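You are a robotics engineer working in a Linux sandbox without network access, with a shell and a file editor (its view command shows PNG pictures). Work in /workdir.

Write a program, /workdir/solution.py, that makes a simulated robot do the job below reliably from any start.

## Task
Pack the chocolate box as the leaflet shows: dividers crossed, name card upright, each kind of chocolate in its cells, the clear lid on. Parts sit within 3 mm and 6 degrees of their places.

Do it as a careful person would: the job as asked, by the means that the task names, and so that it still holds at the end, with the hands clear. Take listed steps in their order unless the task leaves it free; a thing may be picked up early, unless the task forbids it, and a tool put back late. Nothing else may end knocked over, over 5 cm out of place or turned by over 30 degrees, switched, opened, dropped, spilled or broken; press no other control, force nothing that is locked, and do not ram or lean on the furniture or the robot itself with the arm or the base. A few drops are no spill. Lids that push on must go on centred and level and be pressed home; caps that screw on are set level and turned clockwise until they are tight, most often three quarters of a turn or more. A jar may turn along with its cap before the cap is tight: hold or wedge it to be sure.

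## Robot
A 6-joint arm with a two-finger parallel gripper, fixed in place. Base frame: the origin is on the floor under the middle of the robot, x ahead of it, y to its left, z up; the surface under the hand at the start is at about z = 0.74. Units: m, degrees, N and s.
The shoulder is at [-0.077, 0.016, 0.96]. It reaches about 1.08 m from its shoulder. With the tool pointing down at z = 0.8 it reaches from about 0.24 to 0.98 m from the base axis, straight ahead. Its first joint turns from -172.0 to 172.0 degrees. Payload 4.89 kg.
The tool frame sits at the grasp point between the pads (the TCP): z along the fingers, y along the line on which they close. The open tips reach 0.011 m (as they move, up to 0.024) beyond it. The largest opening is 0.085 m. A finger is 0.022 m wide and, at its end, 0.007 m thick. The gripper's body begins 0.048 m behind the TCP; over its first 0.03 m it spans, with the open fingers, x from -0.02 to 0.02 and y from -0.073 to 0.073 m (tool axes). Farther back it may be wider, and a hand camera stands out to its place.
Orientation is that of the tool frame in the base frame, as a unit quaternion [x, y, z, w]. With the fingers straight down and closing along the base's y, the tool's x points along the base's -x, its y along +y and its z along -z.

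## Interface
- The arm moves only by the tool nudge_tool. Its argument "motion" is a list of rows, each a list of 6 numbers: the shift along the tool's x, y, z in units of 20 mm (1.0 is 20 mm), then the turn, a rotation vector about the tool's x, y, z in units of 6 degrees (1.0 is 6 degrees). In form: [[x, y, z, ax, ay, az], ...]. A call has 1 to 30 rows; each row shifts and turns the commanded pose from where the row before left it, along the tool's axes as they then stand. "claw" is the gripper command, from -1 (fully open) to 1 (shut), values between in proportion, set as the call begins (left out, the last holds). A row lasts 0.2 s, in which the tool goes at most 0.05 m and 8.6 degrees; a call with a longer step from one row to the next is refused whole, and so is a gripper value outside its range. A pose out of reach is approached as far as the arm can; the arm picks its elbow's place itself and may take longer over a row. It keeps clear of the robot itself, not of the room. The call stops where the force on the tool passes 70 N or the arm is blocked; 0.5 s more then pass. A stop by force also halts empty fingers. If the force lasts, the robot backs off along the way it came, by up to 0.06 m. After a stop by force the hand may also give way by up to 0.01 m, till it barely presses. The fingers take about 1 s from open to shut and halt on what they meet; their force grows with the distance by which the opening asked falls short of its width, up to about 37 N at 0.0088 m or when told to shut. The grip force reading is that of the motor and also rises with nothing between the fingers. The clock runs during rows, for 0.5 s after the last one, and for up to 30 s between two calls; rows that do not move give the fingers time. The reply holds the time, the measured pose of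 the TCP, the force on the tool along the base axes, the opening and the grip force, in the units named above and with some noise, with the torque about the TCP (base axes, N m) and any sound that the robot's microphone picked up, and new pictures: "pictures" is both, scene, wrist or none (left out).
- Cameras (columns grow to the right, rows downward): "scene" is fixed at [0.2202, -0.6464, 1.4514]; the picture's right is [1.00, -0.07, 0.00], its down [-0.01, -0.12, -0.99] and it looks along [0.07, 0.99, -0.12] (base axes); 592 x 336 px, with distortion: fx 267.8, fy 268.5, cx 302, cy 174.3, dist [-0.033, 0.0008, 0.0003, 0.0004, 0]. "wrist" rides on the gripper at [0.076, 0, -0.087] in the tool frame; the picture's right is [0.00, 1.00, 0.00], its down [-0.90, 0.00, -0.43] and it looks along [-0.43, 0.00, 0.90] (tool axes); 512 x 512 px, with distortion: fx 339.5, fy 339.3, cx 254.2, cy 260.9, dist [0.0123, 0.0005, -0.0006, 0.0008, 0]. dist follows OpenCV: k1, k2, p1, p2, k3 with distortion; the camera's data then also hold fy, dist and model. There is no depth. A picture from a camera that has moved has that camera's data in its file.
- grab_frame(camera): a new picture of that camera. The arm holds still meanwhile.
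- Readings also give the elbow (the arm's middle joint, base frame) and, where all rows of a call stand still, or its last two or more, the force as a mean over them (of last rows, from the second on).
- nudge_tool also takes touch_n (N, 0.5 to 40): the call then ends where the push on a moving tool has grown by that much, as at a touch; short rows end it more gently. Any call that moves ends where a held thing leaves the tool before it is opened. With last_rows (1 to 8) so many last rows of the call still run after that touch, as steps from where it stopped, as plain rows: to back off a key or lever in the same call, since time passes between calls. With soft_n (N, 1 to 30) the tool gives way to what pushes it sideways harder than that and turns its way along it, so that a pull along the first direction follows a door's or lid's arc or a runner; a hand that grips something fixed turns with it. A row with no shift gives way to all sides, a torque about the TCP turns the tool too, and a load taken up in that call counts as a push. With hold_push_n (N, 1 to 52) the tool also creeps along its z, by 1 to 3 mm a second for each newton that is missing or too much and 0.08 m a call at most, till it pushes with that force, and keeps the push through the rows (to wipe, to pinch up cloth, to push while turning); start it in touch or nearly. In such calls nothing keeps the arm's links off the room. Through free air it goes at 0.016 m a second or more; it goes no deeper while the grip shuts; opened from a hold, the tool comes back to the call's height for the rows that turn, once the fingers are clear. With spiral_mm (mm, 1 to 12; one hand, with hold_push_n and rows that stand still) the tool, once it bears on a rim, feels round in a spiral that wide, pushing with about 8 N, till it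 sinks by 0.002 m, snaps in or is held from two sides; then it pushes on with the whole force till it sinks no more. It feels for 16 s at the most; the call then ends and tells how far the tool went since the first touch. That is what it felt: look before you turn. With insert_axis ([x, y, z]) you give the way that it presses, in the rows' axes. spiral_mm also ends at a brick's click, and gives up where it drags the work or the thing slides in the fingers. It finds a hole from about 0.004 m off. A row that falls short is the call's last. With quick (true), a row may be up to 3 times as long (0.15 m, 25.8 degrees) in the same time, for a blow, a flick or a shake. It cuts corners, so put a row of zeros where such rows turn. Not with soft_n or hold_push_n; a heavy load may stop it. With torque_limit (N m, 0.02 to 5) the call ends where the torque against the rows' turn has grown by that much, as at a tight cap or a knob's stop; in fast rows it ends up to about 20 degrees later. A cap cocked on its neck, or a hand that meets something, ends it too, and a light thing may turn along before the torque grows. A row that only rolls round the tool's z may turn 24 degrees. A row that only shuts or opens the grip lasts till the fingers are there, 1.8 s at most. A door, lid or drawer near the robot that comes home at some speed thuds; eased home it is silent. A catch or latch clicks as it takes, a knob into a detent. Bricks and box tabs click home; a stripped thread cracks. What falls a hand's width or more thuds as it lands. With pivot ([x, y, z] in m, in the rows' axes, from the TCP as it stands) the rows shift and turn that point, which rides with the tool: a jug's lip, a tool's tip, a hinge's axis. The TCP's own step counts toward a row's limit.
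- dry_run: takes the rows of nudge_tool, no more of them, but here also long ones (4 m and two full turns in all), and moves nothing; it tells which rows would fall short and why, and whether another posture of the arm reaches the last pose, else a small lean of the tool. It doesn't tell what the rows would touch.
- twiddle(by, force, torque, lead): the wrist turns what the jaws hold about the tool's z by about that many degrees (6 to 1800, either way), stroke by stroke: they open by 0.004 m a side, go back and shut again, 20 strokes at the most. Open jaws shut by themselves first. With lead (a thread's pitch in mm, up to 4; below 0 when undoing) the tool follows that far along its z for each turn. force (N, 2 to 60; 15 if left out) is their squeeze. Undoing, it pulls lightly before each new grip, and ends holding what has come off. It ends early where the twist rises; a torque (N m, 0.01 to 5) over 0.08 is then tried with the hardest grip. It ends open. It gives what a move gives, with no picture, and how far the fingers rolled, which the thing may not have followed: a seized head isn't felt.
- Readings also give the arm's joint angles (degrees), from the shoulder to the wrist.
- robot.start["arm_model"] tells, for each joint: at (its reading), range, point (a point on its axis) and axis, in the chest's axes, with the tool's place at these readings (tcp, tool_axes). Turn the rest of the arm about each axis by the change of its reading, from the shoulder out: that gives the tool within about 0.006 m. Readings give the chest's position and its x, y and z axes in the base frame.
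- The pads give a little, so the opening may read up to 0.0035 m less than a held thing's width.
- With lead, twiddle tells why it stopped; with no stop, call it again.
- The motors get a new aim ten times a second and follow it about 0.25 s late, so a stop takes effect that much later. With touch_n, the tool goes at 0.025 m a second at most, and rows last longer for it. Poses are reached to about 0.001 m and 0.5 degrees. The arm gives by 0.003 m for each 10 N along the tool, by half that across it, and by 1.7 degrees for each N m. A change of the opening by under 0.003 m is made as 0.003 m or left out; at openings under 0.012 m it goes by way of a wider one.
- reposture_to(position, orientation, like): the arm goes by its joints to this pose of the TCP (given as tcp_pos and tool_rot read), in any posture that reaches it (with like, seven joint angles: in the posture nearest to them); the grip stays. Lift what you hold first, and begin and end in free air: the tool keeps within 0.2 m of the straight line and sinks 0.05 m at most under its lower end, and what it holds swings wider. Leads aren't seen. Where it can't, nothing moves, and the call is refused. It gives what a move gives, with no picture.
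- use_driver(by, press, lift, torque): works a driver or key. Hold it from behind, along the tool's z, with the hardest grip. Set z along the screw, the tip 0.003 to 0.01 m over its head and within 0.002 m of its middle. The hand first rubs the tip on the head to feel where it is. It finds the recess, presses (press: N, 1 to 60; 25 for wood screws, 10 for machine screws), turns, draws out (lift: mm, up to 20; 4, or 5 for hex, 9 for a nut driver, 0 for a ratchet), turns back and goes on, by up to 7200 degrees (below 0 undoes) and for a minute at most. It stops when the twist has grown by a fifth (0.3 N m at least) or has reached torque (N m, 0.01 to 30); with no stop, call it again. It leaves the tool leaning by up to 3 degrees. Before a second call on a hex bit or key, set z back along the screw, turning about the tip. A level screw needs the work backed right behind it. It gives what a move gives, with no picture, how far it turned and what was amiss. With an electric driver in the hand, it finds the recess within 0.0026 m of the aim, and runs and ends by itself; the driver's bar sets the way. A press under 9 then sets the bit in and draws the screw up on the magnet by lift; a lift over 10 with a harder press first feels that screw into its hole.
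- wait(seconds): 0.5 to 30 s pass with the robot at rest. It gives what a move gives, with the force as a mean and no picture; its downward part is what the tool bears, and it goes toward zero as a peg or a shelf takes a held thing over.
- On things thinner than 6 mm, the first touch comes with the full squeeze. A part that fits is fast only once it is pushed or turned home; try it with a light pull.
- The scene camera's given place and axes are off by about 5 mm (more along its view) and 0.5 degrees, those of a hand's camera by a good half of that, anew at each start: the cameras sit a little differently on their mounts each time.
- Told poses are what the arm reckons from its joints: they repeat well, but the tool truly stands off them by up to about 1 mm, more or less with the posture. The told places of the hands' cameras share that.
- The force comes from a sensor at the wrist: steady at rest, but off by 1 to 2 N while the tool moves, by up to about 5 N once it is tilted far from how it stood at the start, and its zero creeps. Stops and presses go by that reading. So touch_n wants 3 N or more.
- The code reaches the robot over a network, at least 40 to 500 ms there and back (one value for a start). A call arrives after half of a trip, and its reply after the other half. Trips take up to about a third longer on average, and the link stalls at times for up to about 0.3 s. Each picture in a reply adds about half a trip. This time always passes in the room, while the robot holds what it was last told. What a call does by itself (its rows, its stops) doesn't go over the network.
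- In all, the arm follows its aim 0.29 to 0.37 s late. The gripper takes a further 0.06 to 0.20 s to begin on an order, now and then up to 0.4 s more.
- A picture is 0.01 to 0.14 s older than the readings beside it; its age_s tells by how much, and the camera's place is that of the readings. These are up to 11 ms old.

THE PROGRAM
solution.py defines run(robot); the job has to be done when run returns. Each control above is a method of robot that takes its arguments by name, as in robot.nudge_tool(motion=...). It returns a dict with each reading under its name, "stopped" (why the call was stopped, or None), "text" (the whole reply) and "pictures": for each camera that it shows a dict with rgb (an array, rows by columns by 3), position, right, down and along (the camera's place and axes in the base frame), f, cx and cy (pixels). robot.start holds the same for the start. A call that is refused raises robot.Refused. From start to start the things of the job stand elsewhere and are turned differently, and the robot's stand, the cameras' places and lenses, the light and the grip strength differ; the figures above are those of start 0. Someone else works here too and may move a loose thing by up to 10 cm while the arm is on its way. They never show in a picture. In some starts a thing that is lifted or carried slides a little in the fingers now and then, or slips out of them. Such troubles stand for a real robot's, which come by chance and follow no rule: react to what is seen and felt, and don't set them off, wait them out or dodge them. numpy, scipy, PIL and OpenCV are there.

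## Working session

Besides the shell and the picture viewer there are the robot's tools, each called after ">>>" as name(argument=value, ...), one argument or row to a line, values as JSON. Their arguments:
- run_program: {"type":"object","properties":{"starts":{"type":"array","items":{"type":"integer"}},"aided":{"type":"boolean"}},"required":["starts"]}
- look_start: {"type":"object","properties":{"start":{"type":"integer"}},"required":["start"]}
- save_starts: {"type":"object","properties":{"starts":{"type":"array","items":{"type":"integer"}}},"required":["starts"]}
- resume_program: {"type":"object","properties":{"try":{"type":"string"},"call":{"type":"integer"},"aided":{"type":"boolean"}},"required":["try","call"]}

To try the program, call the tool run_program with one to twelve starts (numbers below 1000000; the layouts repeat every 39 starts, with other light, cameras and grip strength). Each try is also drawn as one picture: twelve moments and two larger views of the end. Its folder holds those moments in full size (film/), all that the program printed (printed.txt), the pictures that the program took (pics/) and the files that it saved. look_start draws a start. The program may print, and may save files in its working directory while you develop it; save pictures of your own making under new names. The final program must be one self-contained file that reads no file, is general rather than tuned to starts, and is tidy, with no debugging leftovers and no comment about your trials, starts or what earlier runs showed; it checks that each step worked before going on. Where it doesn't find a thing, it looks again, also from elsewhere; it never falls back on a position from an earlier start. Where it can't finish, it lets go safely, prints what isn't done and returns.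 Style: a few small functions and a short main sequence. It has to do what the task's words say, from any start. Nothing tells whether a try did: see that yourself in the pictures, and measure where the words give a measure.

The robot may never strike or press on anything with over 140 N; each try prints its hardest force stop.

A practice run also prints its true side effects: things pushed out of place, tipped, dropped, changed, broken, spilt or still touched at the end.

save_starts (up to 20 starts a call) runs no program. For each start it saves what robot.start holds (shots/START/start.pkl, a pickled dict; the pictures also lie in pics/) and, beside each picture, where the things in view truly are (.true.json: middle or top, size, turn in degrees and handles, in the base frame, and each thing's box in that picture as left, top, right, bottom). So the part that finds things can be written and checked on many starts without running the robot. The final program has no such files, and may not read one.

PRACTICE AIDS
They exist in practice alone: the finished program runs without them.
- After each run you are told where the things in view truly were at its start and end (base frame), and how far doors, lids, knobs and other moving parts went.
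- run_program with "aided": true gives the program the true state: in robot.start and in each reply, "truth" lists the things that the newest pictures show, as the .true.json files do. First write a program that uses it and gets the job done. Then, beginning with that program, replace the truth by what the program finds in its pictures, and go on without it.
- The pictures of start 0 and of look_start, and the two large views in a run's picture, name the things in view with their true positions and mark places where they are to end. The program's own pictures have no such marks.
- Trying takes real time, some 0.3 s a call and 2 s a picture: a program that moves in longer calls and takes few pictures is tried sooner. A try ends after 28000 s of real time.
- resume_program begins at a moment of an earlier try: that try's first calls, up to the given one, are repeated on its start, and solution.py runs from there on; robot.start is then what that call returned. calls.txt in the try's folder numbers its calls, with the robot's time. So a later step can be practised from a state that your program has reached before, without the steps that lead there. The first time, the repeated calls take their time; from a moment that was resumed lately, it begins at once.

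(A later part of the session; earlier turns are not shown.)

```bash
cd /workdir && ls && cat build.py && cat src/a_core.py
```

```text
build.py
cal1.py
col.py
dv.py
geo.py
lib0.py
m1.py
mm.py
mont.py
pics
runs
shapefit.py
shots
solution.py
src
start0
t1.py
t10.py
t2.py
t3.py
t4.py
t5.py
t6.py
t7.py
t8.py
t9.py
tmp
vis.py
import sys,glob
parts=[open(f).read().strip() for f in sorted(glob.glob('src/[a-y]_*.py'))]
text='\n\n\n'.join(parts)+'\n'
if len(sys.argv)>1 and sys.argv[1]!='final':
    text+='\n\n'+open('src/zdev.py').read()
    for f in sys.argv[1:]:
        if f!='dev': text+='\n\n'+open(f).read()
open('solution.py','w').write(text)
compile(text,'solution.py','exec'); print(len(text.splitlines()),'lines')
"""Pack the chocolate box in the leaflet's order: dividers, name card, chocolates, lid.

Lengths are in metres and angles in radians; poses are 4 x 4 matrices in the base frame.
The box's frame has x along its length and y toward the name card.
"""
import cv2
import numpy as np
from numpy.linalg import inv, norm
from scipy.optimize import least_squares
from scipy.spatial import cKDTree
from scipy.spatial.transform import Rotation

MM, DEG = 0.001, np.pi / 180
TABLE = 0.74
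TIP = 0.024
STILL = [0.0] * 6
AXIS = np.array([0.06, 0.0, 0.96])
ARM, SIDESTEP, LINK, WRIST = 0.817, 0.134, 0.1, 0.242
MOST_STRETCH, MOST_ROLL = 0.985, 160 * DEG
CARRY = TABLE + 0.14


class Trouble(Exception):
    """A step did not work."""


# ---------------------------------------------------------------- geometry

def pose(place=(0, 0, 0), turn=(0, 0, 0)):
    matrix = np.eye(4)
    matrix[:3, :3] = cv2.Rodrigues(np.array(turn, float))[0]
    matrix[:3, 3] = place
    return matrix


def level(x, y, z, yaw=0.0):
    return pose((x, y, z), (0, 0, yaw))


def tool_pose(place, heading, lean=0.0):
    """Fingers down, the camera looking toward `heading`; a positive lean tips it back, and lifts it."""
    return pose(place, (0, 0, heading)) @ pose(turn=(0, np.pi + lean, 0))


def put(frame, points):
    return np.asarray(points) @ frame[:3, :3].T + frame[:3, 3]


def raised(frame, height):
    return pose((0, 0, height)) @ frame


def wrap(angle, period=2 * np.pi):
    return (angle + period / 2) % period - period / 2


def yaw_of(frame):
    return np.arctan2(frame[1, 0], frame[0, 0])


def heading_of(tool):
    return np.arctan2(-tool[0, 1], tool[1, 1])


def rotation_between(first, second):
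    return Rotation.from_matrix(first[:3, :3].T @ second[:3, :3]).as_rotvec()


def block(*levels):
    """Corners of a convex solid from its (half length, half width, height) levels in mm."""
    return np.array([(i * a, j * b, z) for a, b, z in levels for i in (-1, 1) for j in (-1, 1)]) * MM


def turned(*levels):
    """Corners of a round solid from its (radius, height) levels in mm."""
    angles = np.arange(20) * np.pi / 10
    return np.array([(r * np.cos(t), r * np.sin(t), z) for r, z in levels for t in angles]) * MM


# ---------------------------------------------------------------- colours

def ramp(value, low, high):
    return np.clip((value - low) / (high - low), 0, 1)


def tones(colour):
    """Redness, yellowness and lightness, all zero on the grey table."""
    red, green, blue = np.moveaxis(np.log(np.maximum(colour, 0) + 0.04), -1, 0)
    return red - green, green - blue, red


def crimson(red, yellow, light):
    return ramp(red - yellow, 0.2, 0.9)


def gold(red, yellow, light):
    return ramp(yellow - 1.3 * red, 0.02, 0.2) * ramp(yellow, 0.15, 0.3)


def warm(red, yellow, light):
    return ramp(yellow, 0.1, 0.28)


def ivory(red, yellow, light):
    return np.clip(light + 2.5 * np.minimum(yellow, 0.2) - 4 * np.maximum(red - 0.08, 0), -0.8, 1)


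def cream(red, yellow, light):
    return ramp(yellow, 0.05, 0.14) * ramp(red, 0.34, 0.2) * ramp(light - red, -0.45, -0.1)


def plain(red, yellow, light):
    return ramp(np.hypot(red, yellow), 0.22, 0.13) * ramp(light, -1.1, -0.8)


def rosy(red, yellow, light):
    return ramp(red - yellow, 0.15, 0.4) * ramp(light - red, -0.9, -0.5)


def brown(red, yellow, light):
    return ramp(red + yellow, 0.17, 0.4) * ramp(yellow, 0.0, 0.09) * ramp(red, 0.08, 0.18)


def black(red, yellow, light):
    return ramp(light - red, -0.35, -0.75) * ramp(yellow, 0.32, 0.2)


# ---------------------------------------------------------------- the hand

def finger_reach(width):
    return 0.0104 + np.sqrt(0.0572 ** 2 - (width / 2 - 0.0049) ** 2) - 0.043


def hand_shape(width):
    """Convex pieces of the gripper in the tool frame."""
    inner, tip = width / 2 / MM, finger_reach(width) / MM
    finger = [(11, inner, inner + 7, tip), (11, inner, inner + 13, tip - 28), (11, inner, inner + 25, tip - 36)]
    links = [(14, inner, inner + 26, tip - 36), (20, 20, max(inner + 32, 64), -52), (20, 20, max(inner + 32, 64), -78)]
    pieces = [np.array([(i * x, side * y, z) for x, *span, z in piece for y in span for i in (-1, 1)]) * MM
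              for piece in (finger, links) for side in (-1, 1)]
    return pieces + [block((20, 38, -55), (38, 45, -80), (38, 45, -150))]


class Hand:
    """Moves the tool, and keeps track of the commanded pose on which the rows build."""

    def __init__(self, robot):
        self.robot = robot
        self.state = robot.start
        self.aim = self.pose
        self.heading = self.joint_heading()
        self.mount = np.eye(4)

    @property
    def pose(self):
        return pose(self.state["tcp_pos"], Rotation.from_quat(self.state["tool_rot"]).as_rotvec())

    @property
    def width(self):
        return self.state["width"]

    def joint_heading(self):
        joints = self.state["joint angles"]
        rough = (joints[0] - joints[-1]) * DEG
        return rough + wrap(heading_of(self.aim) - rough)

    def path(self, goals, step):
        """Poses from the commanded one through the goals, a row apart, within the last joint's range."""
        poses, heading = [self.aim], self.heading
        for goal in goals:
            start, middle = poses[-1], arm_bearing(goal)
            swing = middle + wrap(heading_of(goal) - middle) - heading
            tip = rotation_between(start, level(0, 0, 0, -swing) @ goal)
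            shift = goal[:3, 3] - start[:3, 3]
            count = int(max(norm(shift) / step, (abs(swing) + norm(tip)) / (8 * DEG))) + 1
            for part in np.arange(1, count + 1) / count:
                poses.append(level(0, 0, 0, swing * part) @ start @ pose(turn=tip * part))
                poses[-1][:3, 3] = start[:3, 3] + shift * part
            heading += swing
        return poses

    def move(self, *goals, step=0.035, **options):
        """Go through the goals; returns why the tool stopped early, or None."""
        poses = self.path(goals, step)
        for first in range(0, len(poses) - 1, 30):
            part = poses[first:first + 31]
            rows = [[*map(float, (inv(a) @ b)[:3, 3] / 0.02), *map(float, rotation_between(a, b) / (6 * DEG))]
                    for a, b in zip(part, part[1:])]
            self.state = self.robot.nudge_tool(motion=rows, **options)
            self.follow(part)
            if self.state["stopped"]:
                return self.state["stopped"]
        return None

    def travel(self, goal):
        """Up, across and down."""
        height = max(CARRY, self.aim[2, 3], goal[2, 3])
        over = [within_reach(raised(end, height - end[2, 3])) for end in (self.aim, goal)]
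        near = norm(goal[:2, 3] - self.aim[:2, 3]) < 0.02 and norm(rotation_between(self.aim, goal)) < 10 * DEG
        stopped = self.move(*([] if near else over), goal)
        if stopped:
            raise Trouble(stopped)

    def follow(self, poses):
        """Bring the record of the commanded pose into line with a call's outcome."""
        now, self.aim = self.pose, poses[-1].copy()
        if self.state["stopped"]:
            steps = [a + (b - a) * part for a, b in zip(poses, poses[1:]) for part in np.linspace(0, 1, 60)]
            near = min(steps, key=lambda p: norm(p[:3, 3] - now[:3, 3]) + 0.05 * norm(p[:3, :3] - now[:3, :3]))
            self.aim = pose(near[:3, 3], Rotation.from_matrix(near[:3, :3]).as_rotvec())
        miss, twist = now[:3, 3] - self.aim[:3, 3], rotation_between(self.aim, now)
        if norm(self.state["contact_force"]) < 4 or self.state["stopped"]:
            self.aim = self.aim @ pose(turn=twist * (1 if norm(twist) > 1.2 * DEG else 0.04))
            self.aim[:3, 3] += miss * (1 if norm(miss) > 2.5 * MM else 0.15)
        self.heading = self.joint_heading()

    def grip(self, width):
        claw = float(np.clip(1 - width / 0.0425, -1, 1))
        self.state = self.robot.nudge_tool(motion=[STILL] * 3, claw=claw)
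        self.state = self.robot.nudge_tool(motion=[STILL] * 2)
        return self.width

    def look_at(self, place, distance, heading=None, slant=20 * DEG):
        """A picture with a place this far below the camera and `slant` ahead of it, leaning if it is far."""
        heading = bearing(place) if heading is None else heading
        back = pose((distance * np.tan(slant) - 0.076, 0, 0.087 - distance))
        options = [tool_pose(place, heading, lean * DEG) @ back for lean in (0, -8, -16, -24)]
        self.travel(within_reach(next(filter(reachable, options), min(options, key=stretch))))
        return self.look()

    def look(self):
        self.state = self.robot.nudge_tool(motion=[STILL] * 2, pictures="wrist")
        return View(self.state["pictures"]["wrist"], self.mount, self.pose, self.width)


def bearing(place):
    """The direction of a place from the first joint's axis."""
    return np.arctan2(place[1] - AXIS[1], place[0] - AXIS[0])


def arm_bearing(tool):
    """The first joint's angle at this pose of the tool."""
    wrist = put(tool, (0, 0, -WRIST))
    return bearing(wrist) - np.arcsin(min(SIDESTEP / norm((wrist - AXIS)[:2]), 1))


def stretch(tool):
    """How much of the arm's length this pose takes."""
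    across = level(0, 0, 0, arm_bearing(tool))[:3, 1]
    link = np.cross(tool[:3, 2], across)
    return norm(put(tool, (0, 0, -WRIST)) - LINK * link / norm(link) - SIDESTEP * across - AXIS) / ARM


def roll_of(tool):
    """About the last joint's angle at this pose."""
    return abs(wrap(heading_of(tool) - arm_bearing(tool)))


def reachable(tool):
    return stretch(tool) < MOST_STRETCH and roll_of(tool) < MOST_ROLL


def within_reach(tool):
    """The pose, drawn toward the robot as far as needed."""
    while stretch(tool) > MOST_STRETCH:
        tool = pose(level(0, 0, 0, bearing(tool[:3, 3]))[:3, 0] * -0.005) @ tool
    return tool


# ---------------------------------------------------------------- pictures

class View:
    """A white-balanced picture with its camera, and with the gripper masked out."""

    def __init__(self, picture, mount=np.eye(4), tool=None, width=0.085):
        rgb = picture["rgb"].astype(np.float32)
        bright = rgb.max(2)
        grey = (bright > 60) & (bright < 240) & (bright - rgb.min(2) < 0.22 * bright)
        self.colour = rgb / (np.median(rgb[grey], 0) if grey.mean() > 0.01 else 128)
        self.tones = tones(cv2.GaussianBlur(self.colour, (0, 0), 0.7))
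        self.lens = np.array([[picture["f"], 0, picture["cx"]], [0, picture["fy"], picture["cy"]], [0, 0, 1]])
        self.dist = np.array(picture["dist"], float)
        axes = np.array([picture["right"], picture["down"], picture["along"]]).T
        self.told = pose(picture["position"], Rotation.from_matrix(axes).as_rotvec())
        self.mount, self.tool, self.width = mount, tool, width
        self.hidden = np.zeros(bright.shape, bool)
        if tool is not None:
            self.hidden = self.covered(hand_shape(width), tool, 6)

    @property
    def camera(self):
        return self.told @ self.mount

    def pixels(self, points):
        local = put(inv(self.camera), points)
        depth = np.maximum(local[..., 2], 0.01)
        x, y = local[..., 0] / depth, local[..., 1] / depth
        k1, k2, p1, p2 = self.dist[:4]
        r = np.minimum(x * x + y * y, 3)
        gain = 1 + k1 * r + k2 * r * r
        bent = [x * gain + 2 * p1 * x * y + p2 * (r + 2 * x * x), y * gain + 2 * p2 * x * y + p1 * (r + 2 * y * y)]
        return np.stack(bent, -1) * self.lens[[0, 1], [0, 1]] + self.lens[:2, 2]

    def rays(self, pixels):
        flat = cv2.undistortPoints(np.array(pixels, float).reshape(-1, 1, 2), self.lens, self.dist)[:, 0]
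        return np.c_[flat, np.ones(len(flat))] @ self.camera[:3, :3].T

    def on_plane(self, pixels, height):
        eye, rays = self.camera[:3, 3], self.rays(pixels)
        return eye + rays * ((height - eye[2]) / np.minimum(rays[:, 2:], -0.01))

    def sample(self, pixels):
        at = np.float32(pixels)
        return cv2.remap(self.colour, at[..., 0], at[..., 1], cv2.INTER_CUBIC, borderMode=cv2.BORDER_REPLICATE)

    def covered(self, shape, frame, margin=0):
        mask = np.zeros(self.colour.shape[:2], np.uint8)
        for piece in shape:
            cv2.fillConvexPoly(mask, cv2.convexHull(np.int32(self.pixels(put(frame, piece)).round())), 1)
        return cv2.dilate(mask, disc(margin)) > 0

    def shows(self, pixels, border=5):
        rows, columns = self.hidden.shape
        inside = np.clip(pixels, border, [columns - 1 - border, rows - 1 - border])
        return (inside == pixels).all(-1) & ~self.hidden[np.int32(inside[..., 1]), np.int32(inside[..., 0])]


class Chart:
    """How much of a colour the pictures show on a level plane, seen from straight above."""

    def __init__(self, views, colour, middle, span, cell=0.003):
        self.cell, self.corner = cell, np.array(middle) - (span, span, 0)
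        steps = np.arange(0, 2 * span, cell)
        points = self.corner + np.stack(np.meshgrid(steps, steps, [0]), -1)[:, :, 0]
        total, count = 0, 0
        for view in views:
            pixels = np.float32(view.pixels(points))
            rays = points - view.camera[:3, 3]
            weight = view.shows(pixels) * (rays[..., 2] / norm(rays, axis=2)) ** 10
            total = total + weight * cv2.remap(colour(*view.tones), pixels[..., 0], pixels[..., 1], cv2.INTER_LINEAR)
            count = count + weight
        self.share = np.float32(np.where(count > 0, total / np.maximum(count, 1e-12), 0.3))

    def around(self, inner, outer):
        """For each place: the colour's share in a ring round it."""
        ring = disc(round(outer / self.cell))
        hole = round(inner / self.cell)
        ring = ring - np.pad(disc(hole), len(ring) // 2 - hole) * (hole > 0)
        return cv2.filter2D(self.share, -1, np.float32(ring / ring.sum()))

    def contrast(self, shape, yaw, margin):
        """For each place: the colour's share in the shape's footprint, less that in a margin round it."""
        half = int((max(norm(piece[:, :2], axis=1).max() for piece in shape) + margin) / self.cell) + 2
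        inside = np.zeros((2 * half + 1,) * 2, np.uint8)
        for piece in shape:
            corners = (put(level(0, 0, 0, yaw), piece)[:, :2] / self.cell + half) * 16
            cv2.fillConvexPoly(inside, cv2.convexHull(np.int32(corners)), 1, shift=4)
        around = cv2.dilate(inside, disc(round(margin / self.cell))) - inside
        return cv2.filter2D(self.share, -1, np.float32(inside / inside.sum() - around / around.sum()))

    def place(self, row, column):
        return self.corner + (column * self.cell, row * self.cell, 0)

    def best(self, shape, yaws):
        """The level pose in which the shape stands out most, and by how much."""
        peaks = [(*cv2.minMaxLoc(self.contrast(shape, yaw, 0.012))[1::2], yaw) for yaw in yaws]
        score, (column, row), yaw = max(peaks)
        return level(*self.place(row, column)[:2], TABLE, yaw), score


def disc(radius):
    return cv2.getStructuringElement(cv2.MORPH_ELLIPSE, (2 * radius + 1,) * 2)


def silhouette(view, shape, frame, spacing=3):
    """Points of a shape on its visible outline, and the outward normals there in the picture."""
    hulls = []
    for piece in shape:
        pixels = view.pixels(put(frame, piece))
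        order = cv2.convexHull(np.float32(pixels), returnPoints=False)[:, 0]
        along = np.roll(pixels[order], -1, 0) - pixels[order]
        length = norm(along, axis=1) + 1e-9
        hulls.append((piece[order], pixels[order], along[:, ::-1] * (1, -1) / length[:, None], length))
    found = []
    for number, (corners, _, normals, length) in enumerate(hulls):
        ends = np.cumsum(np.minimum(length, 900))
        stations = np.arange(spacing / 2, ends[-1], spacing)
        side = np.searchsorted(ends, stations)
        back = (ends[side] - stations) / np.minimum(length, 900)[side]
        points = corners[side] * back[:, None] + np.roll(corners, -1, 0)[side] * (1 - back[:, None])
        pixels = view.pixels(put(frame, points))
        keep = view.shows(pixels)
        for _, others, outward, _ in hulls[:number] + hulls[number + 1:]:
            keep &= (((pixels + 0.4 * normals[side])[:, None] - others) * outward).sum(2).max(1) > 0
        found.append(np.c_[points, normals[side]][keep])
    found = np.vstack(found)
    return found[:, :3], found[:, 3:]


def edges_near(view, pixels, normals, colour, reach):
    """Where the colour ends along each normal, to a fraction of a pixel, and whether it does."""
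    steps = np.arange(-reach - 3, reach + 3.1, 0.5)
    profile = view.sample(pixels[:, None] + steps[:, None] * normals[:, None])
    score = colour(*tones(profile))
    drop = (score[:, :-6] + score[:, 1:-5] - score[:, 5:-1] - score[:, 6:])[:, 3:-3] / 2
    best = (drop - 0.1 * np.abs(steps[6:-6]) / reach).argmax(1) + 6
    window = profile[np.arange(len(pixels))[:, None], best[:, None] + np.arange(-5, 6)]
    inner, outer = window[:, :2].mean(1, keepdims=True), window[:, -2:].mean(1, keepdims=True)
    share = ((window - outer) * (inner - outer)).sum(2) / (((inner - outer) ** 2).sum(2) + 1e-6)
    found = pixels + normals * (steps[best] + (np.clip(share, -0.1, 1.1).sum(1) - 5.5) / 2)[:, None]
    return found, (drop.max(1) > 0.2) & view.shows(found)


def fit(views, shape, colour, place, spread, reaches=(12, 6, 3, 3)):
    """Fit a shape's outline to the pictures.

    place(numbers, view) gives the shape's pose; the numbers start at zero and may stray by about
    `spread`. Returns the numbers and the share of the outline that lies on an edge.
    """
    numbers, spread = np.zeros(len(spread)), np.array(spread)
    for reach in reaches:
        marks, expected = [], 0
        for view in views:
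            frame = place(numbers * spread, view)
            points, normals = silhouette(view, shape, frame)
            expected += len(points)
            if len(points):
                found, good = edges_near(view, view.pixels(put(frame, points)), normals, colour, reach)
                marks.append((view, points[good], normals[good], found[good]))

        def misses(trial):
            return np.concatenate([((view.pixels(put(place(trial * spread, view), points)) - found) * normals).sum(1)
                                   for view, points, normals, found in marks] + [trial * 0.5])

        if expected < 12:
            return numbers * spread, 0.0
        numbers = least_squares(misses, numbers, loss="cauchy", f_scale=max(0.5, reach / 5), max_nfev=12).x
    return numbers * spread, (np.abs(misses(numbers)[:-len(spread)]) < 1.3).sum() / expected


def best_of(fits):
    return max(fits, key=lambda each: each[1])


def fit_level(views, shape, colour, guess, **options):
    """The pose of a thing that stands on a level surface, and how well it fits."""
    def place(numbers, _=None):
        return guess @ level(numbers[0], numbers[1], 0, numbers[2])

    numbers, match = fit(views, shape, colour, place, (0.01, 0.01, 0.2), **options)
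    return place(numbers), match
```

```bash
cd /workdir && cat src/b_find.py src/c_parts.py
```

```text
# ---------------------------------------------------------------- box, rack and lid

BOX = [block((88.5, 72.5, 0), (88.5, 72.5, 5.3)), block((83.7, 67.7, 0), (83.7, 67.7, 22.7))]
RACK = [block((45, 97, 0), (45, 97, 14))]
LOOP = np.array([(x, side * y, z) for x, y, *heights in ((5, 4.7, 37, 46.6), (26, 11, 37, 54), (34, 10, 40, 49))
                 for side in (-1, 1) for z in heights]) * MM
LID = [block((5, 72.3, 36.9), (5, 72.3, 37.2)), block((6, 7.5, 37), (6, 7.5, 51.5)), LOOP, LOOP * (-1, 1, 1)]


class Thing:
    """A large thing on the table, known by its colour and outline."""

    def __init__(self, name, shape, colour, height):
        self.name, self.shape, self.colour, self.height = name, shape, colour, height
        self.pose = None

    def search(self, views):
        """The likeliest pose in these pictures, and how well it fits."""
        middle = np.mean([view.on_plane(view.lens[:2, 2], TABLE + self.height)[0] for view in views], 0)
        span = 0.6 if len(views) > 1 else min(1.25 * norm(middle - views[0].camera[:3, 3]), 0.6)
        turns = np.arange(-180, 180, 5) * DEG if self.pose is None else yaw_of(self.pose) + np.arange(-90, 90, 5) * DEG
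        guess, score = Chart(views, self.colour, middle, span).best(self.shape, turns)
        guesses = [guess] + [guess @ level(0, 0, 0, np.pi / 2)] * (self.pose is None)
        frame, match = best_of(fit_level(views, self.shape, self.colour, each, reaches=(20, 10, 5, 3)) for each in guesses)
        return frame, min(match, 1.6 * score)

    def update(self, views, least=0.55):
        """Follow the thing to where these pictures show it; tells whether they do."""
        found = [(None, 0) if self.pose is None else fit_level(views, self.shape, self.colour, self.pose)]
        if found[0][1] < 0.8:
            found.append(self.search(views))
        frame, match = best_of(found)
        if match >= least:
            self.pose = frame
        return match >= least


def look_about(hand):
    """Pictures all round from where the hand is."""
    place = np.r_[hand.aim[:2, 3], TABLE + 0.38]
    for turn in (0, 55, 105, -55, -105):
        hand.travel(within_reach(tool_pose(place, bearing(place) + turn * DEG, -22 * DEG)))
        yield hand.look()


def seek(hand, thing):
    """Look where a thing was last seen, then from higher up, then all round."""
    for height in (0.25, 0.42) if thing.pose is not None else ():
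        if thing.update([hand.look_at(thing.pose[:3, 3], height)]):
            return thing.pose
    sightings = []
    for view in look_about(hand):
        frame, match = thing.search([view])
        if norm(frame[:2, 3]) < 1.1:
            sightings.append((match, frame[:3, 3]))
            if match > 0.7:
                break
    for _, place in sorted(sightings, key=lambda each: -each[0])[:3]:
        if thing.update([hand.look_at(place, 0.42)]) and thing.update([hand.look_at(thing.pose[:3, 3], 0.25)]):
            return thing.pose
    raise Trouble(f"the {thing.name} is not to be seen")


def survey(hand, middle, shift=0.0):
    """Pictures of the table round a place."""
    views = []
    for turn, radius in ((26, 0.56), (0, 0.56), (-28, 0.56), (-26, 0.8), (-4, 0.8), (20, 0.8)):
        way = bearing(middle) + turn * DEG + shift
        hand.travel(tool_pose(put(level(*AXIS[:2], TABLE, way), (radius, 0, 0.36)), way))
        views.append(hand.look())
    return views


def front_score(views, box):
    """How much more gold lettering the front wall shows than the back wall."""
    x, z = np.meshgrid(np.linspace(-0.03, 0.03, 60), np.linspace(0.009, 0.019, 8))
    scores = []
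    for side in (-1, 1):
        view = max(views, key=lambda each: side * put(inv(box), each.camera[:3, 3])[1])
        red, yellow, _ = tones(view.sample(view.pixels(put(box, np.stack([x, x * 0 + side * 0.0677, z], -1)))))
        scores.append(np.percentile(yellow - red, 85))
    return scores[0] - scores[1]


def calibrate(hand, box):
    """Look at the box from four sides, to learn how the camera sits and which wall is the front."""
    views = []
    for quarter, height, slant, aside in ((0, 0.19, 20, 0.03), (1, 0.24, 34, -0.05), (2, 0.3, 8, 0.08), (3, 0.22, 34, 0)):
        heading = yaw_of(box.pose) + quarter * np.pi / 2
        middle = bearing(box.pose[:3, 3]) - 11 * DEG
        heading = middle + np.clip(wrap(heading - middle), -150 * DEG, 150 * DEG)
        place = put(level(*box.pose[:3, 3], heading), (0, aside, 0))
        views.append(hand.look_at(place, height, heading, slant * DEG))

    def place(numbers, view):
        view.mount = pose(numbers[3:6], numbers[6:])
        return box.pose @ level(numbers[0], numbers[1], 0, numbers[2])

    spread = [0.01, 0.01, 0.1] + [0.003] * 3 + [0.35 * DEG] * 3
    numbers, _ = fit(views, box.shape, box.colour, place, spread, (20, 10, 5, 3, 3))
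    frame = [place(numbers, view) for view in views][0]
    matches = [fit([view], box.shape, box.colour, lambda *_: frame, [1], (3,))[1] for view in views]
    front = front_score(views, frame)
    if min(matches) < 0.6 or abs(front) < 0.05:
        raise Trouble("the pictures of the box disagree")
    hand.mount, box.pose = views[0].mount, frame @ level(0, 0, 0, 0 if front > 0 else np.pi)
    return numbers, matches
# ---------------------------------------------------------------- dividers and card

FLOOR = 0.005


class Part:
    """A divider or the card: its frame is at the middle of its lower edge, with x along it."""

    def __init__(self, name, length, height, slot, place):
        self.name, self.length, self.height = name, length * MM, height * MM
        self.is_card = name == "name card"
        self.colour = ivory if self.is_card else gold
        self.shape = [block((length / 2 - 3, 1.5, 0), (length / 2, 1.5, 4), (length / 2, 1.5, height))]
        self.slot = level(0, slot * MM, 0.008)
        self.place = level(place[0] * MM, place[1] * MM, FLOOR, place[2] * DEG)


def make_parts():
    return [Part("long divider", 159, 16, -80, (0, 16, 0)), Part("long divider", 159, 16, -48, (0, -24, 0)),
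            Part("short divider", 118, 16, -16, (0, -4, 90)), Part("short divider", 118, 16, 16, (-40, -4, 90)),
            Part("short divider", 118, 16, 48, (40, -4, 90)), Part("name card", 158, 32, 80, (0, 62.3, 0))]


def rack_shape(parts):
    return RACK + [put(part.slot, part.shape[0]) for part in parts if not part.is_card]


def ways_home(part, box, hold):
    """The tool's poses that put a held part in its place, the easiest first."""
    turns = [0] if part.is_card else [0, np.pi]
    return sorted((box @ part.place @ level(0, 0, 0, turn) @ inv(hold) for turn in turns), key=roll_of)


def choose_hold(part, frame, box):
    """How to hold a part so that both its slot in the rack and its place are within reach."""
    options = []
    for lean in np.array([0, -8, 8, -16, 16, -24, 24]) * DEG:
        for turn in (0, np.pi):
            tips = (0, 0, part.height - 0.008 + 0.008 * abs(np.sin(lean)))
            hold = inv(tool_pose(tips, turn, lean) @ pose((0, 0, -TIP)))
            ends = [raised(frame @ inv(hold), 0.04), ways_home(part, box, hold)[0]]
            if all(map(reachable, ends)):
                options.append((20 * abs(lean) + max(map(roll_of, ends)), hold))
    if not options:
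        raise Trouble(f"the {part.name} is out of reach")
    return min(options, key=lambda each: each[0])[1]


def fit_hold(view, part, hold):
    """How a part sits between the fingers, and how well that fits the picture."""
    def slid(numbers):
        return hold @ level(numbers[0], numbers[1], 0, numbers[2])

    spread = (0.006, 0.0005, 0.4 * DEG)
    numbers, match = fit([view], part.shape, part.colour, lambda n, _: view.tool @ slid(n), spread, (24, 4, 3))
    return slid(numbers), match


def fit_slot(view, part, frame):
    """Where a part stands in the rack, in whose slots it may lean."""
    def leaning(angle):
        turn = pose((0, 0, 0.008), (angle, 0, 0)) @ pose((0, 0, -0.008))
        return fit_level([view], [put(turn, part.shape[0])], part.colour, frame)

    return best_of(leaning(angle * DEG) for angle in (0, -4, 4, -8, 8))


def take_part(hand, part, rack, box):
    """Draw a part out of the rack; returns its pose in the tool's frame."""
    hand.grip(0.085)
    frame = seek(hand, rack) @ part.slot
    hold = choose_hold(part, frame, box.pose)
    hand.grip(0.018)
    for height in (0.04, 0.022):
        hand.travel(raised(frame @ inv(hold), height))
        frame, match = fit_slot(hand.look(), part, frame)
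        if match < 0.5:
            raise Trouble(f"the {part.name} is not in its slot")
    if hand.move(frame @ inv(hold), step=0.004, touch_n=6):
        raise Trouble(f"the fingers met something at the {part.name}")
    hand.grip(0)
    hold[[0, 2], 3] = (inv(hand.pose) @ frame)[[0, 2], 3]
    hand.move(raised(hand.aim, 0.03), step=0.01)
    return hold


def insert(hand, part, box, hold):
    for height in (0.05, 0.026):
        hand.travel(raised(ways_home(part, box.pose, hold)[0], height))
        view = hand.look()
        if not box.update([view]):
            raise Trouble("the box is not where it was")
        hold, match = fit_hold(view, part, hold)
    home = ways_home(part, box.pose, hold)[0]
    hand.move(raised(home, 0.02), step=0.004)
    hand.move(raised(home, -0.003), step=0.0015, touch_n=6)
    miss = hand.pose[:3, 3] - home[:3, 3]
    dbg('MISS', part.name, r3(miss), r3(rotation_between(home, hand.pose), 1 / DEG, 2), hand.state['contact_force'])
    hand.look()
    hand.grip(0.012)
    hand.move(raised(hand.aim, 0.04), step=0.01)
    return miss
```

```bash
cd /workdir && cat src/d_sweets.py src/y_main.py src/zdev.py tmp/T.py dv.py shapefit.py
```

```text
# ---------------------------------------------------------------- chocolates

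class Kind:
    def __init__(self, name, colour):
        self.name, self.colour = name, colour


KINDS = {"dark": Kind("dark", black), "milk": Kind("milk", brown), "pink": Kind("pink", rosy), "white": Kind("white", cream)}


def covers(thing, place, half_sides):
    return thing.pose is not None and (np.abs(put(inv(thing.pose), place)[:2]) < np.array(half_sides) * MM).all()


def spot_chocolates(views, middle, span):
    """Small patches of a chocolate's colour on a plain ground: (score, kind, place), the clearest first."""
    middle = np.r_[middle[:2], TABLE + 0.017]
    chart = Chart(views, plain, middle, span, 0.002)
    large = cv2.dilate(cv2.erode(1 - cv2.blur(chart.share, (5, 5)), disc(10)), disc(14))
    ground = ramp(chart.around(0.02, 0.032), 0.25, 0.55) * (1 - large)
    spots = []
    for kind in KINDS.values():
        chart = Chart(views, kind.colour, middle, span, 0.002)
        score = (chart.around(0, 0.012) - 1.5 * chart.around(0.021, 0.028)) * ground
        for row, column in np.argwhere((score > 0.2) & (score == cv2.dilate(score, disc(9)))):
            spots.append((score[row, column], kind, chart.place(row, column)))
    kept = []
    for spot in sorted(spots, key=lambda each: -each[0]):
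        if all(norm(spot[2] - other[2]) > 0.02 for other in kept):
            kept.append(spot)
    return kept
def run(robot):
    pass
import pickle, sys, time
_meta = []
def r3(x, k=1000, n=1): return np.round(np.array(x) * k, n).tolist()
def P(f): return f"{r3(f[:3,3])} yaw {yaw_of(f)/DEG:.2f} tilt {np.degrees(np.arccos(np.clip(f[2,2],-1,1))):.1f}"
_log = open('dev.txt', 'w')
def dbg(*a): print(*a, file=_log, flush=True)
_calls = [0]
class _Robot:
    def __init__(s, r): s.r = r; s.start = r.start; s.Refused = r.Refused
    def __getattr__(s, n):
        def f(**k):
            out = getattr(s.r, n)(**k); _calls[0] += 1
            if out.get('stopped') or 'touch_n' in k or 'claw' in k or 'hold_push_n' in k or 'sound' in out.get('text',''):
                dbg(f"   #{_calls[0]} {n} { {a:(round(b,3) if isinstance(b,float) else b) for a,b in k.items() if a!='motion'} } tcp {out.get('tcp_pos')} F {out.get('contact_force')} w {out.get('width')} g {out.get('grasp_force')} STOP {out.get('stopped')}", [l for l in out['text'].splitlines() if 'sound' in l])
            return out
        return f
_look = Hand.look
def _look2(self):
    v = _look(self); v.n = _calls[0]
    pic = {k: x for k, x in self.state['pictures']['wrist'].items() if k != 'rgb'}
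    _meta.append(dict(n=v.n, pic=pic, mount=self.mount, tool=v.tool, width=v.width, by=sys._getframe(1).f_code.co_name, truth=self.state.get('truth')))
    pickle.dump(_meta, open('meta.pkl', 'wb'))
    dbg(f"  look #{v.n} by {_meta[-1]['by']} t={self.state['time_s']}")
    return v
Hand.look = _look2
def _trace(name, owner=None):
    f = getattr(owner, name) if owner else globals()[name]
    def show(x):
        if isinstance(x, np.ndarray): return P(x) if x.shape == (4, 4) else str(r3(x, 1, 4))[:150] if x.ndim < 2 else '#'
        if isinstance(x, (tuple, list)): return '(' + ', '.join(show(y) for y in x[:14]) + ')'
        if isinstance(x, (float, np.floating)): return f'{x:.4f}'
        if hasattr(x, 'name'): return x.name + (' ' + P(x.pose) if getattr(x, 'pose', None) is not None else '')
        return str(x)[:60] if isinstance(x, (str, int, bool, np.bool_, type(None))) else '.'
    def g(*a, **k):
        t = time.process_time()
        try: out = f(*a, **k)
        except Trouble as e: dbg(f' {name} TROUBLE {e}'); raise
        dbg(f' {name}{show(a)} -> {show(out)} [{time.process_time()-t:.1f}s]'); return out
    if owner: setattr(owner, name, g)
    else: globals()[name] = g
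_run = run
def run(robot):
    for n in ('calibrate', 'front_score', 'seek', 'fit_slot', 'fit_hold', 'insert', 'take_part', 'stands', 'inspect', 'plan_grasp', 'in_cell', 'spot_chocolates'):
        if n in globals(): _trace(n)
    (globals().get('TEST') or _run)(_Robot(robot))
def TEST(robot):
    hand = Hand(robot); parts = make_parts()
    box, rack, lid = Thing("box", BOX, crimson, .015), Thing("rack", rack_shape(parts), warm, .016), Thing("lid", LID, crimson, .04)
    seek(hand, box)
    for k in range(3):
        try:
            calibrate(hand, box); break
        except Trouble as e:
            print(e); seek(hand, box)
    views = survey(hand, box.pose[:3,3])
    for t in (rack, lid):
        t.pose, m = t.search(views)
    S=[x for x in spot_chocolates(views,box.pose[:3,3],.62) if norm(x[2][:2]-AXIS[:2])<1.08 and not(covers(box,x[2],(92,76)) or covers(rack,x[2],(85,105)) or covers(lid,x[2],(92,76)))]
    rec=[]
    for name,n in (('dark',4),('milk',4),('pink',2),('white',2)):
        for sc,k,p in [x for x in S if x[1].name==name][:n]:
            a=hand.look_at(p,.16,bearing(p)-25*DEG,10*DEG); b=hand.look_at(p,.15,bearing(p)+25*DEG,33*DEG)
            rec.append((name,p,a.n,b.n))
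    pickle.dump(rec,open('rec.pkl','wb')); out=[]
    for i, part in enumerate(parts):
        rack.shape = rack_shape(parts[i:])
        try:
            hold = take_part(hand, part, rack, box)
            out.append(r3(insert(hand, part, box, hold))[2])
        except Trouble as e:
            out.append(str(e)[:50])
    hand.grip(.085); seek(hand, box); print(out)
import pickle,numpy as np,cv2,time,glob,sys,os
from mm import mont
from col import truth
for _f in sorted(glob.glob('/workdir/src/[a-x]_*.py')): exec(compile(open(_f).read(),_f,'exec'))
def r3(x, k=1000, n=1): return np.round(np.array(x) * k, n).tolist()
def P(f): return f"{r3(f[:3,3])} yaw {yaw_of(f)/DEG:.2f} tilt {np.degrees(np.arccos(np.clip(f[2,2],-1,1))):.1f}"
def rd(run):
    return run if os.path.isdir(run) else sorted(glob.glob(f'/workdir/runs/*{run}'))[-1]
def metas(run):
    M=pickle.load(open(rd(run)+'/meta.pkl','rb'))
    F=sorted(glob.glob(rd(run)+'/pics/*_wrist.png'),key=lambda f:int(os.path.basename(f).split('_')[0]))
    for m,f in zip(M,F[len(F)-len(M):]): m['file']=f
    return M
def V(run,m,mount=None):
    if isinstance(m,int): m=[x for x in metas(run) if x['n']==m][0]
    rgb=cv2.imread(m['file'])[...,::-1]
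    v=View(dict(m['pic'],rgb=rgb),m['mount'] if mount is None else mount,m['tool'],m['width']); v.bgr=rgb[...,::-1].copy(); v.n=m['n']; v.by=m['by']; return v
def draw(v,shape,frame,col=(0,255,0),k=1,im=None):
    im=cv2.resize(v.bgr,None,fx=k,fy=k,interpolation=cv2.INTER_CUBIC) if im is None else im
    pts,_=silhouette(v,shape,frame)
    for p in v.pixels(put(frame,pts)): cv2.circle(im,tuple(np.int32(np.round((p+.5)*k-.5))),0 if k<2 else 1,col,-1)
    return im
def lab(v,im=None):
    im=v.bgr.copy() if im is None else im; cv2.putText(im,f'{v.n} {v.by}',(4,16),0,.55,(0,255,255),1); return im
if __name__=='__main__':
    run=sys.argv[1]; ns=[int(x) for x in sys.argv[4:]] or [m['n'] for m in metas(run)]
    mont([lab(V(run,n)) for n in ns],'/workdir/tmp/m.png',int(sys.argv[2]),float(sys.argv[3]))
from dv import *
def shapefit(groups,make,p0,colour,free=(0,1,5),iters=6,reach=3,prior=.05):
    """groups: list of (views,pose); make(p)->shape; returns p, poses"""
    p=np.array(p0,float); poses=[g[1] for g in groups]; nf=len(free)
    def place(F,q):
        d=np.zeros(6); d[list(free)]=q; return F@pose(d[:3]*MM,d[3:]*DEG)
    for it in range(iters):
        S=make(p); J=[[ (a-b)/.01 for a,b in zip(make(p+.01*np.eye(len(p))[k]),S)] for k in range(len(p))]
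        marks=[]
        for gi,(views,_) in enumerate(groups):
            for v in views:
                F=poses[gi]; pts,nr=silhouette(v,S,F,2)
                if not len(pts): continue
                # d point / d param through the nearest hull segment
                D=np.zeros((len(pts),len(p),3)); best=np.full(len(pts),9.)
                for k,piece in enumerate(S):
                    o=cv2.convexHull(np.float32(v.pixels(put(F,piece))),returnPoints=False)[:,0]
                    for a,b in zip(o,np.roll(o,-1)):
                        e=piece[b]-piece[a]; t=np.clip((pts-piece[a])@e/(e@e+1e-15),0,1); d=norm(piece[a]+t[:,None]*e-pts,axis=1); m=d<best; best[m]=d[m]
                        for j in range(len(p)): D[m,j]=J[j][k][a]*(1-t[m,None])+J[j][k][b]*t[m,None]
                f,good=edges_near(v,v.pixels(put(F,pts)),nr,colour,reach*2 if it<2 else reach)
                marks.append((gi,v,pts[good],D[good],nr[good],f[good]))
        def res(x):
            dp=x[:len(p)]; q=x[len(p):].reshape(-1,nf)
            return np.concatenate([((v.pixels(put(place(poses[gi],q[gi]),pts+np.einsum('njk,j->nk',D,dp)))-f)*nr).sum(1) for gi,v,pts,D,nr,f in marks]+[(p+dp-p0)*prior*10])
        r=least_squares(res,np.zeros(len(p)+nf*len(groups)),loss='cauchy',f_scale=.7,max_nfev=15)
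        p=p+r.x[:len(p)]; poses=[place(F,q) for F,q in zip(poses,r.x[len(p):].reshape(-1,nf))]
    print('params',np.round(p,1).tolist(),'inliers',(abs(r.fun)<1).mean().round(2),'med',np.median(abs(r.fun)).round(2))
    return p,poses
```

```bash
cd /workdir && cat runs/010_start97/dev.txt | cut -c1-220; python dv.py 010_start97 3 0.7; cat mm.py col.py; nproc; free -g
```

```text
  look #2 by look_about t=4.7
  look #4 by look_about t=9.6
  look #6 by look_at t=15.1
  look #8 by look_at t=19.6
  look #10 by look_at t=23.8
  look #12 by look_at t=28.2
 seek TROUBLE the box is not to be seen
import sys,cv2,numpy as np
def mont(files,out,cols=3,scale=1.0):
    ims=[cv2.imread(f) if isinstance(f,str) else f for f in files]
    ims=[cv2.resize(i,None,fx=scale,fy=scale,interpolation=cv2.INTER_CUBIC if scale>1 else cv2.INTER_AREA) for i in ims]
    h=max(i.shape[0] for i in ims); w=max(i.shape[1] for i in ims)
    ims=[cv2.copyMakeBorder(i,0,h-i.shape[0],0,w-i.shape[1],cv2.BORDER_CONSTANT) for i in ims]
    while len(ims)%cols: ims.append(np.zeros_like(ims[0]))
    cv2.imwrite(out,np.vstack([np.hstack(ims[j:j+cols]) for j in range(0,len(ims),cols)]))
if __name__=='__main__':
    mont(sys.argv[4:],sys.argv[1],int(sys.argv[2]),float(sys.argv[3]))
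from vis import *
import json,glob
def truth(i):
    T={}
    for c in ('scene','wrist'):
        for t in json.load(open(f'shots/{i%39}/pics/000_{c}.true.json'))['things']: T[(t['name'],tuple(t['centre']))]=t
    return list(T.values())
def wb(rgb):
    f=rgb[::4,::4].reshape(-1,3); m=f.max(1); ok=(m>70)&(m<235)&((m-f.min(1))<0.22*m)
    return np.median(f[ok],0)
if __name__=='__main__':
    import matplotlib; matplotlib.use('Agg'); import matplotlib.pyplot as plt
2
               total        used        free      shared  buff/cache   available
Mem:               3           0           3           0           0           3
Swap:              0           0           0
```

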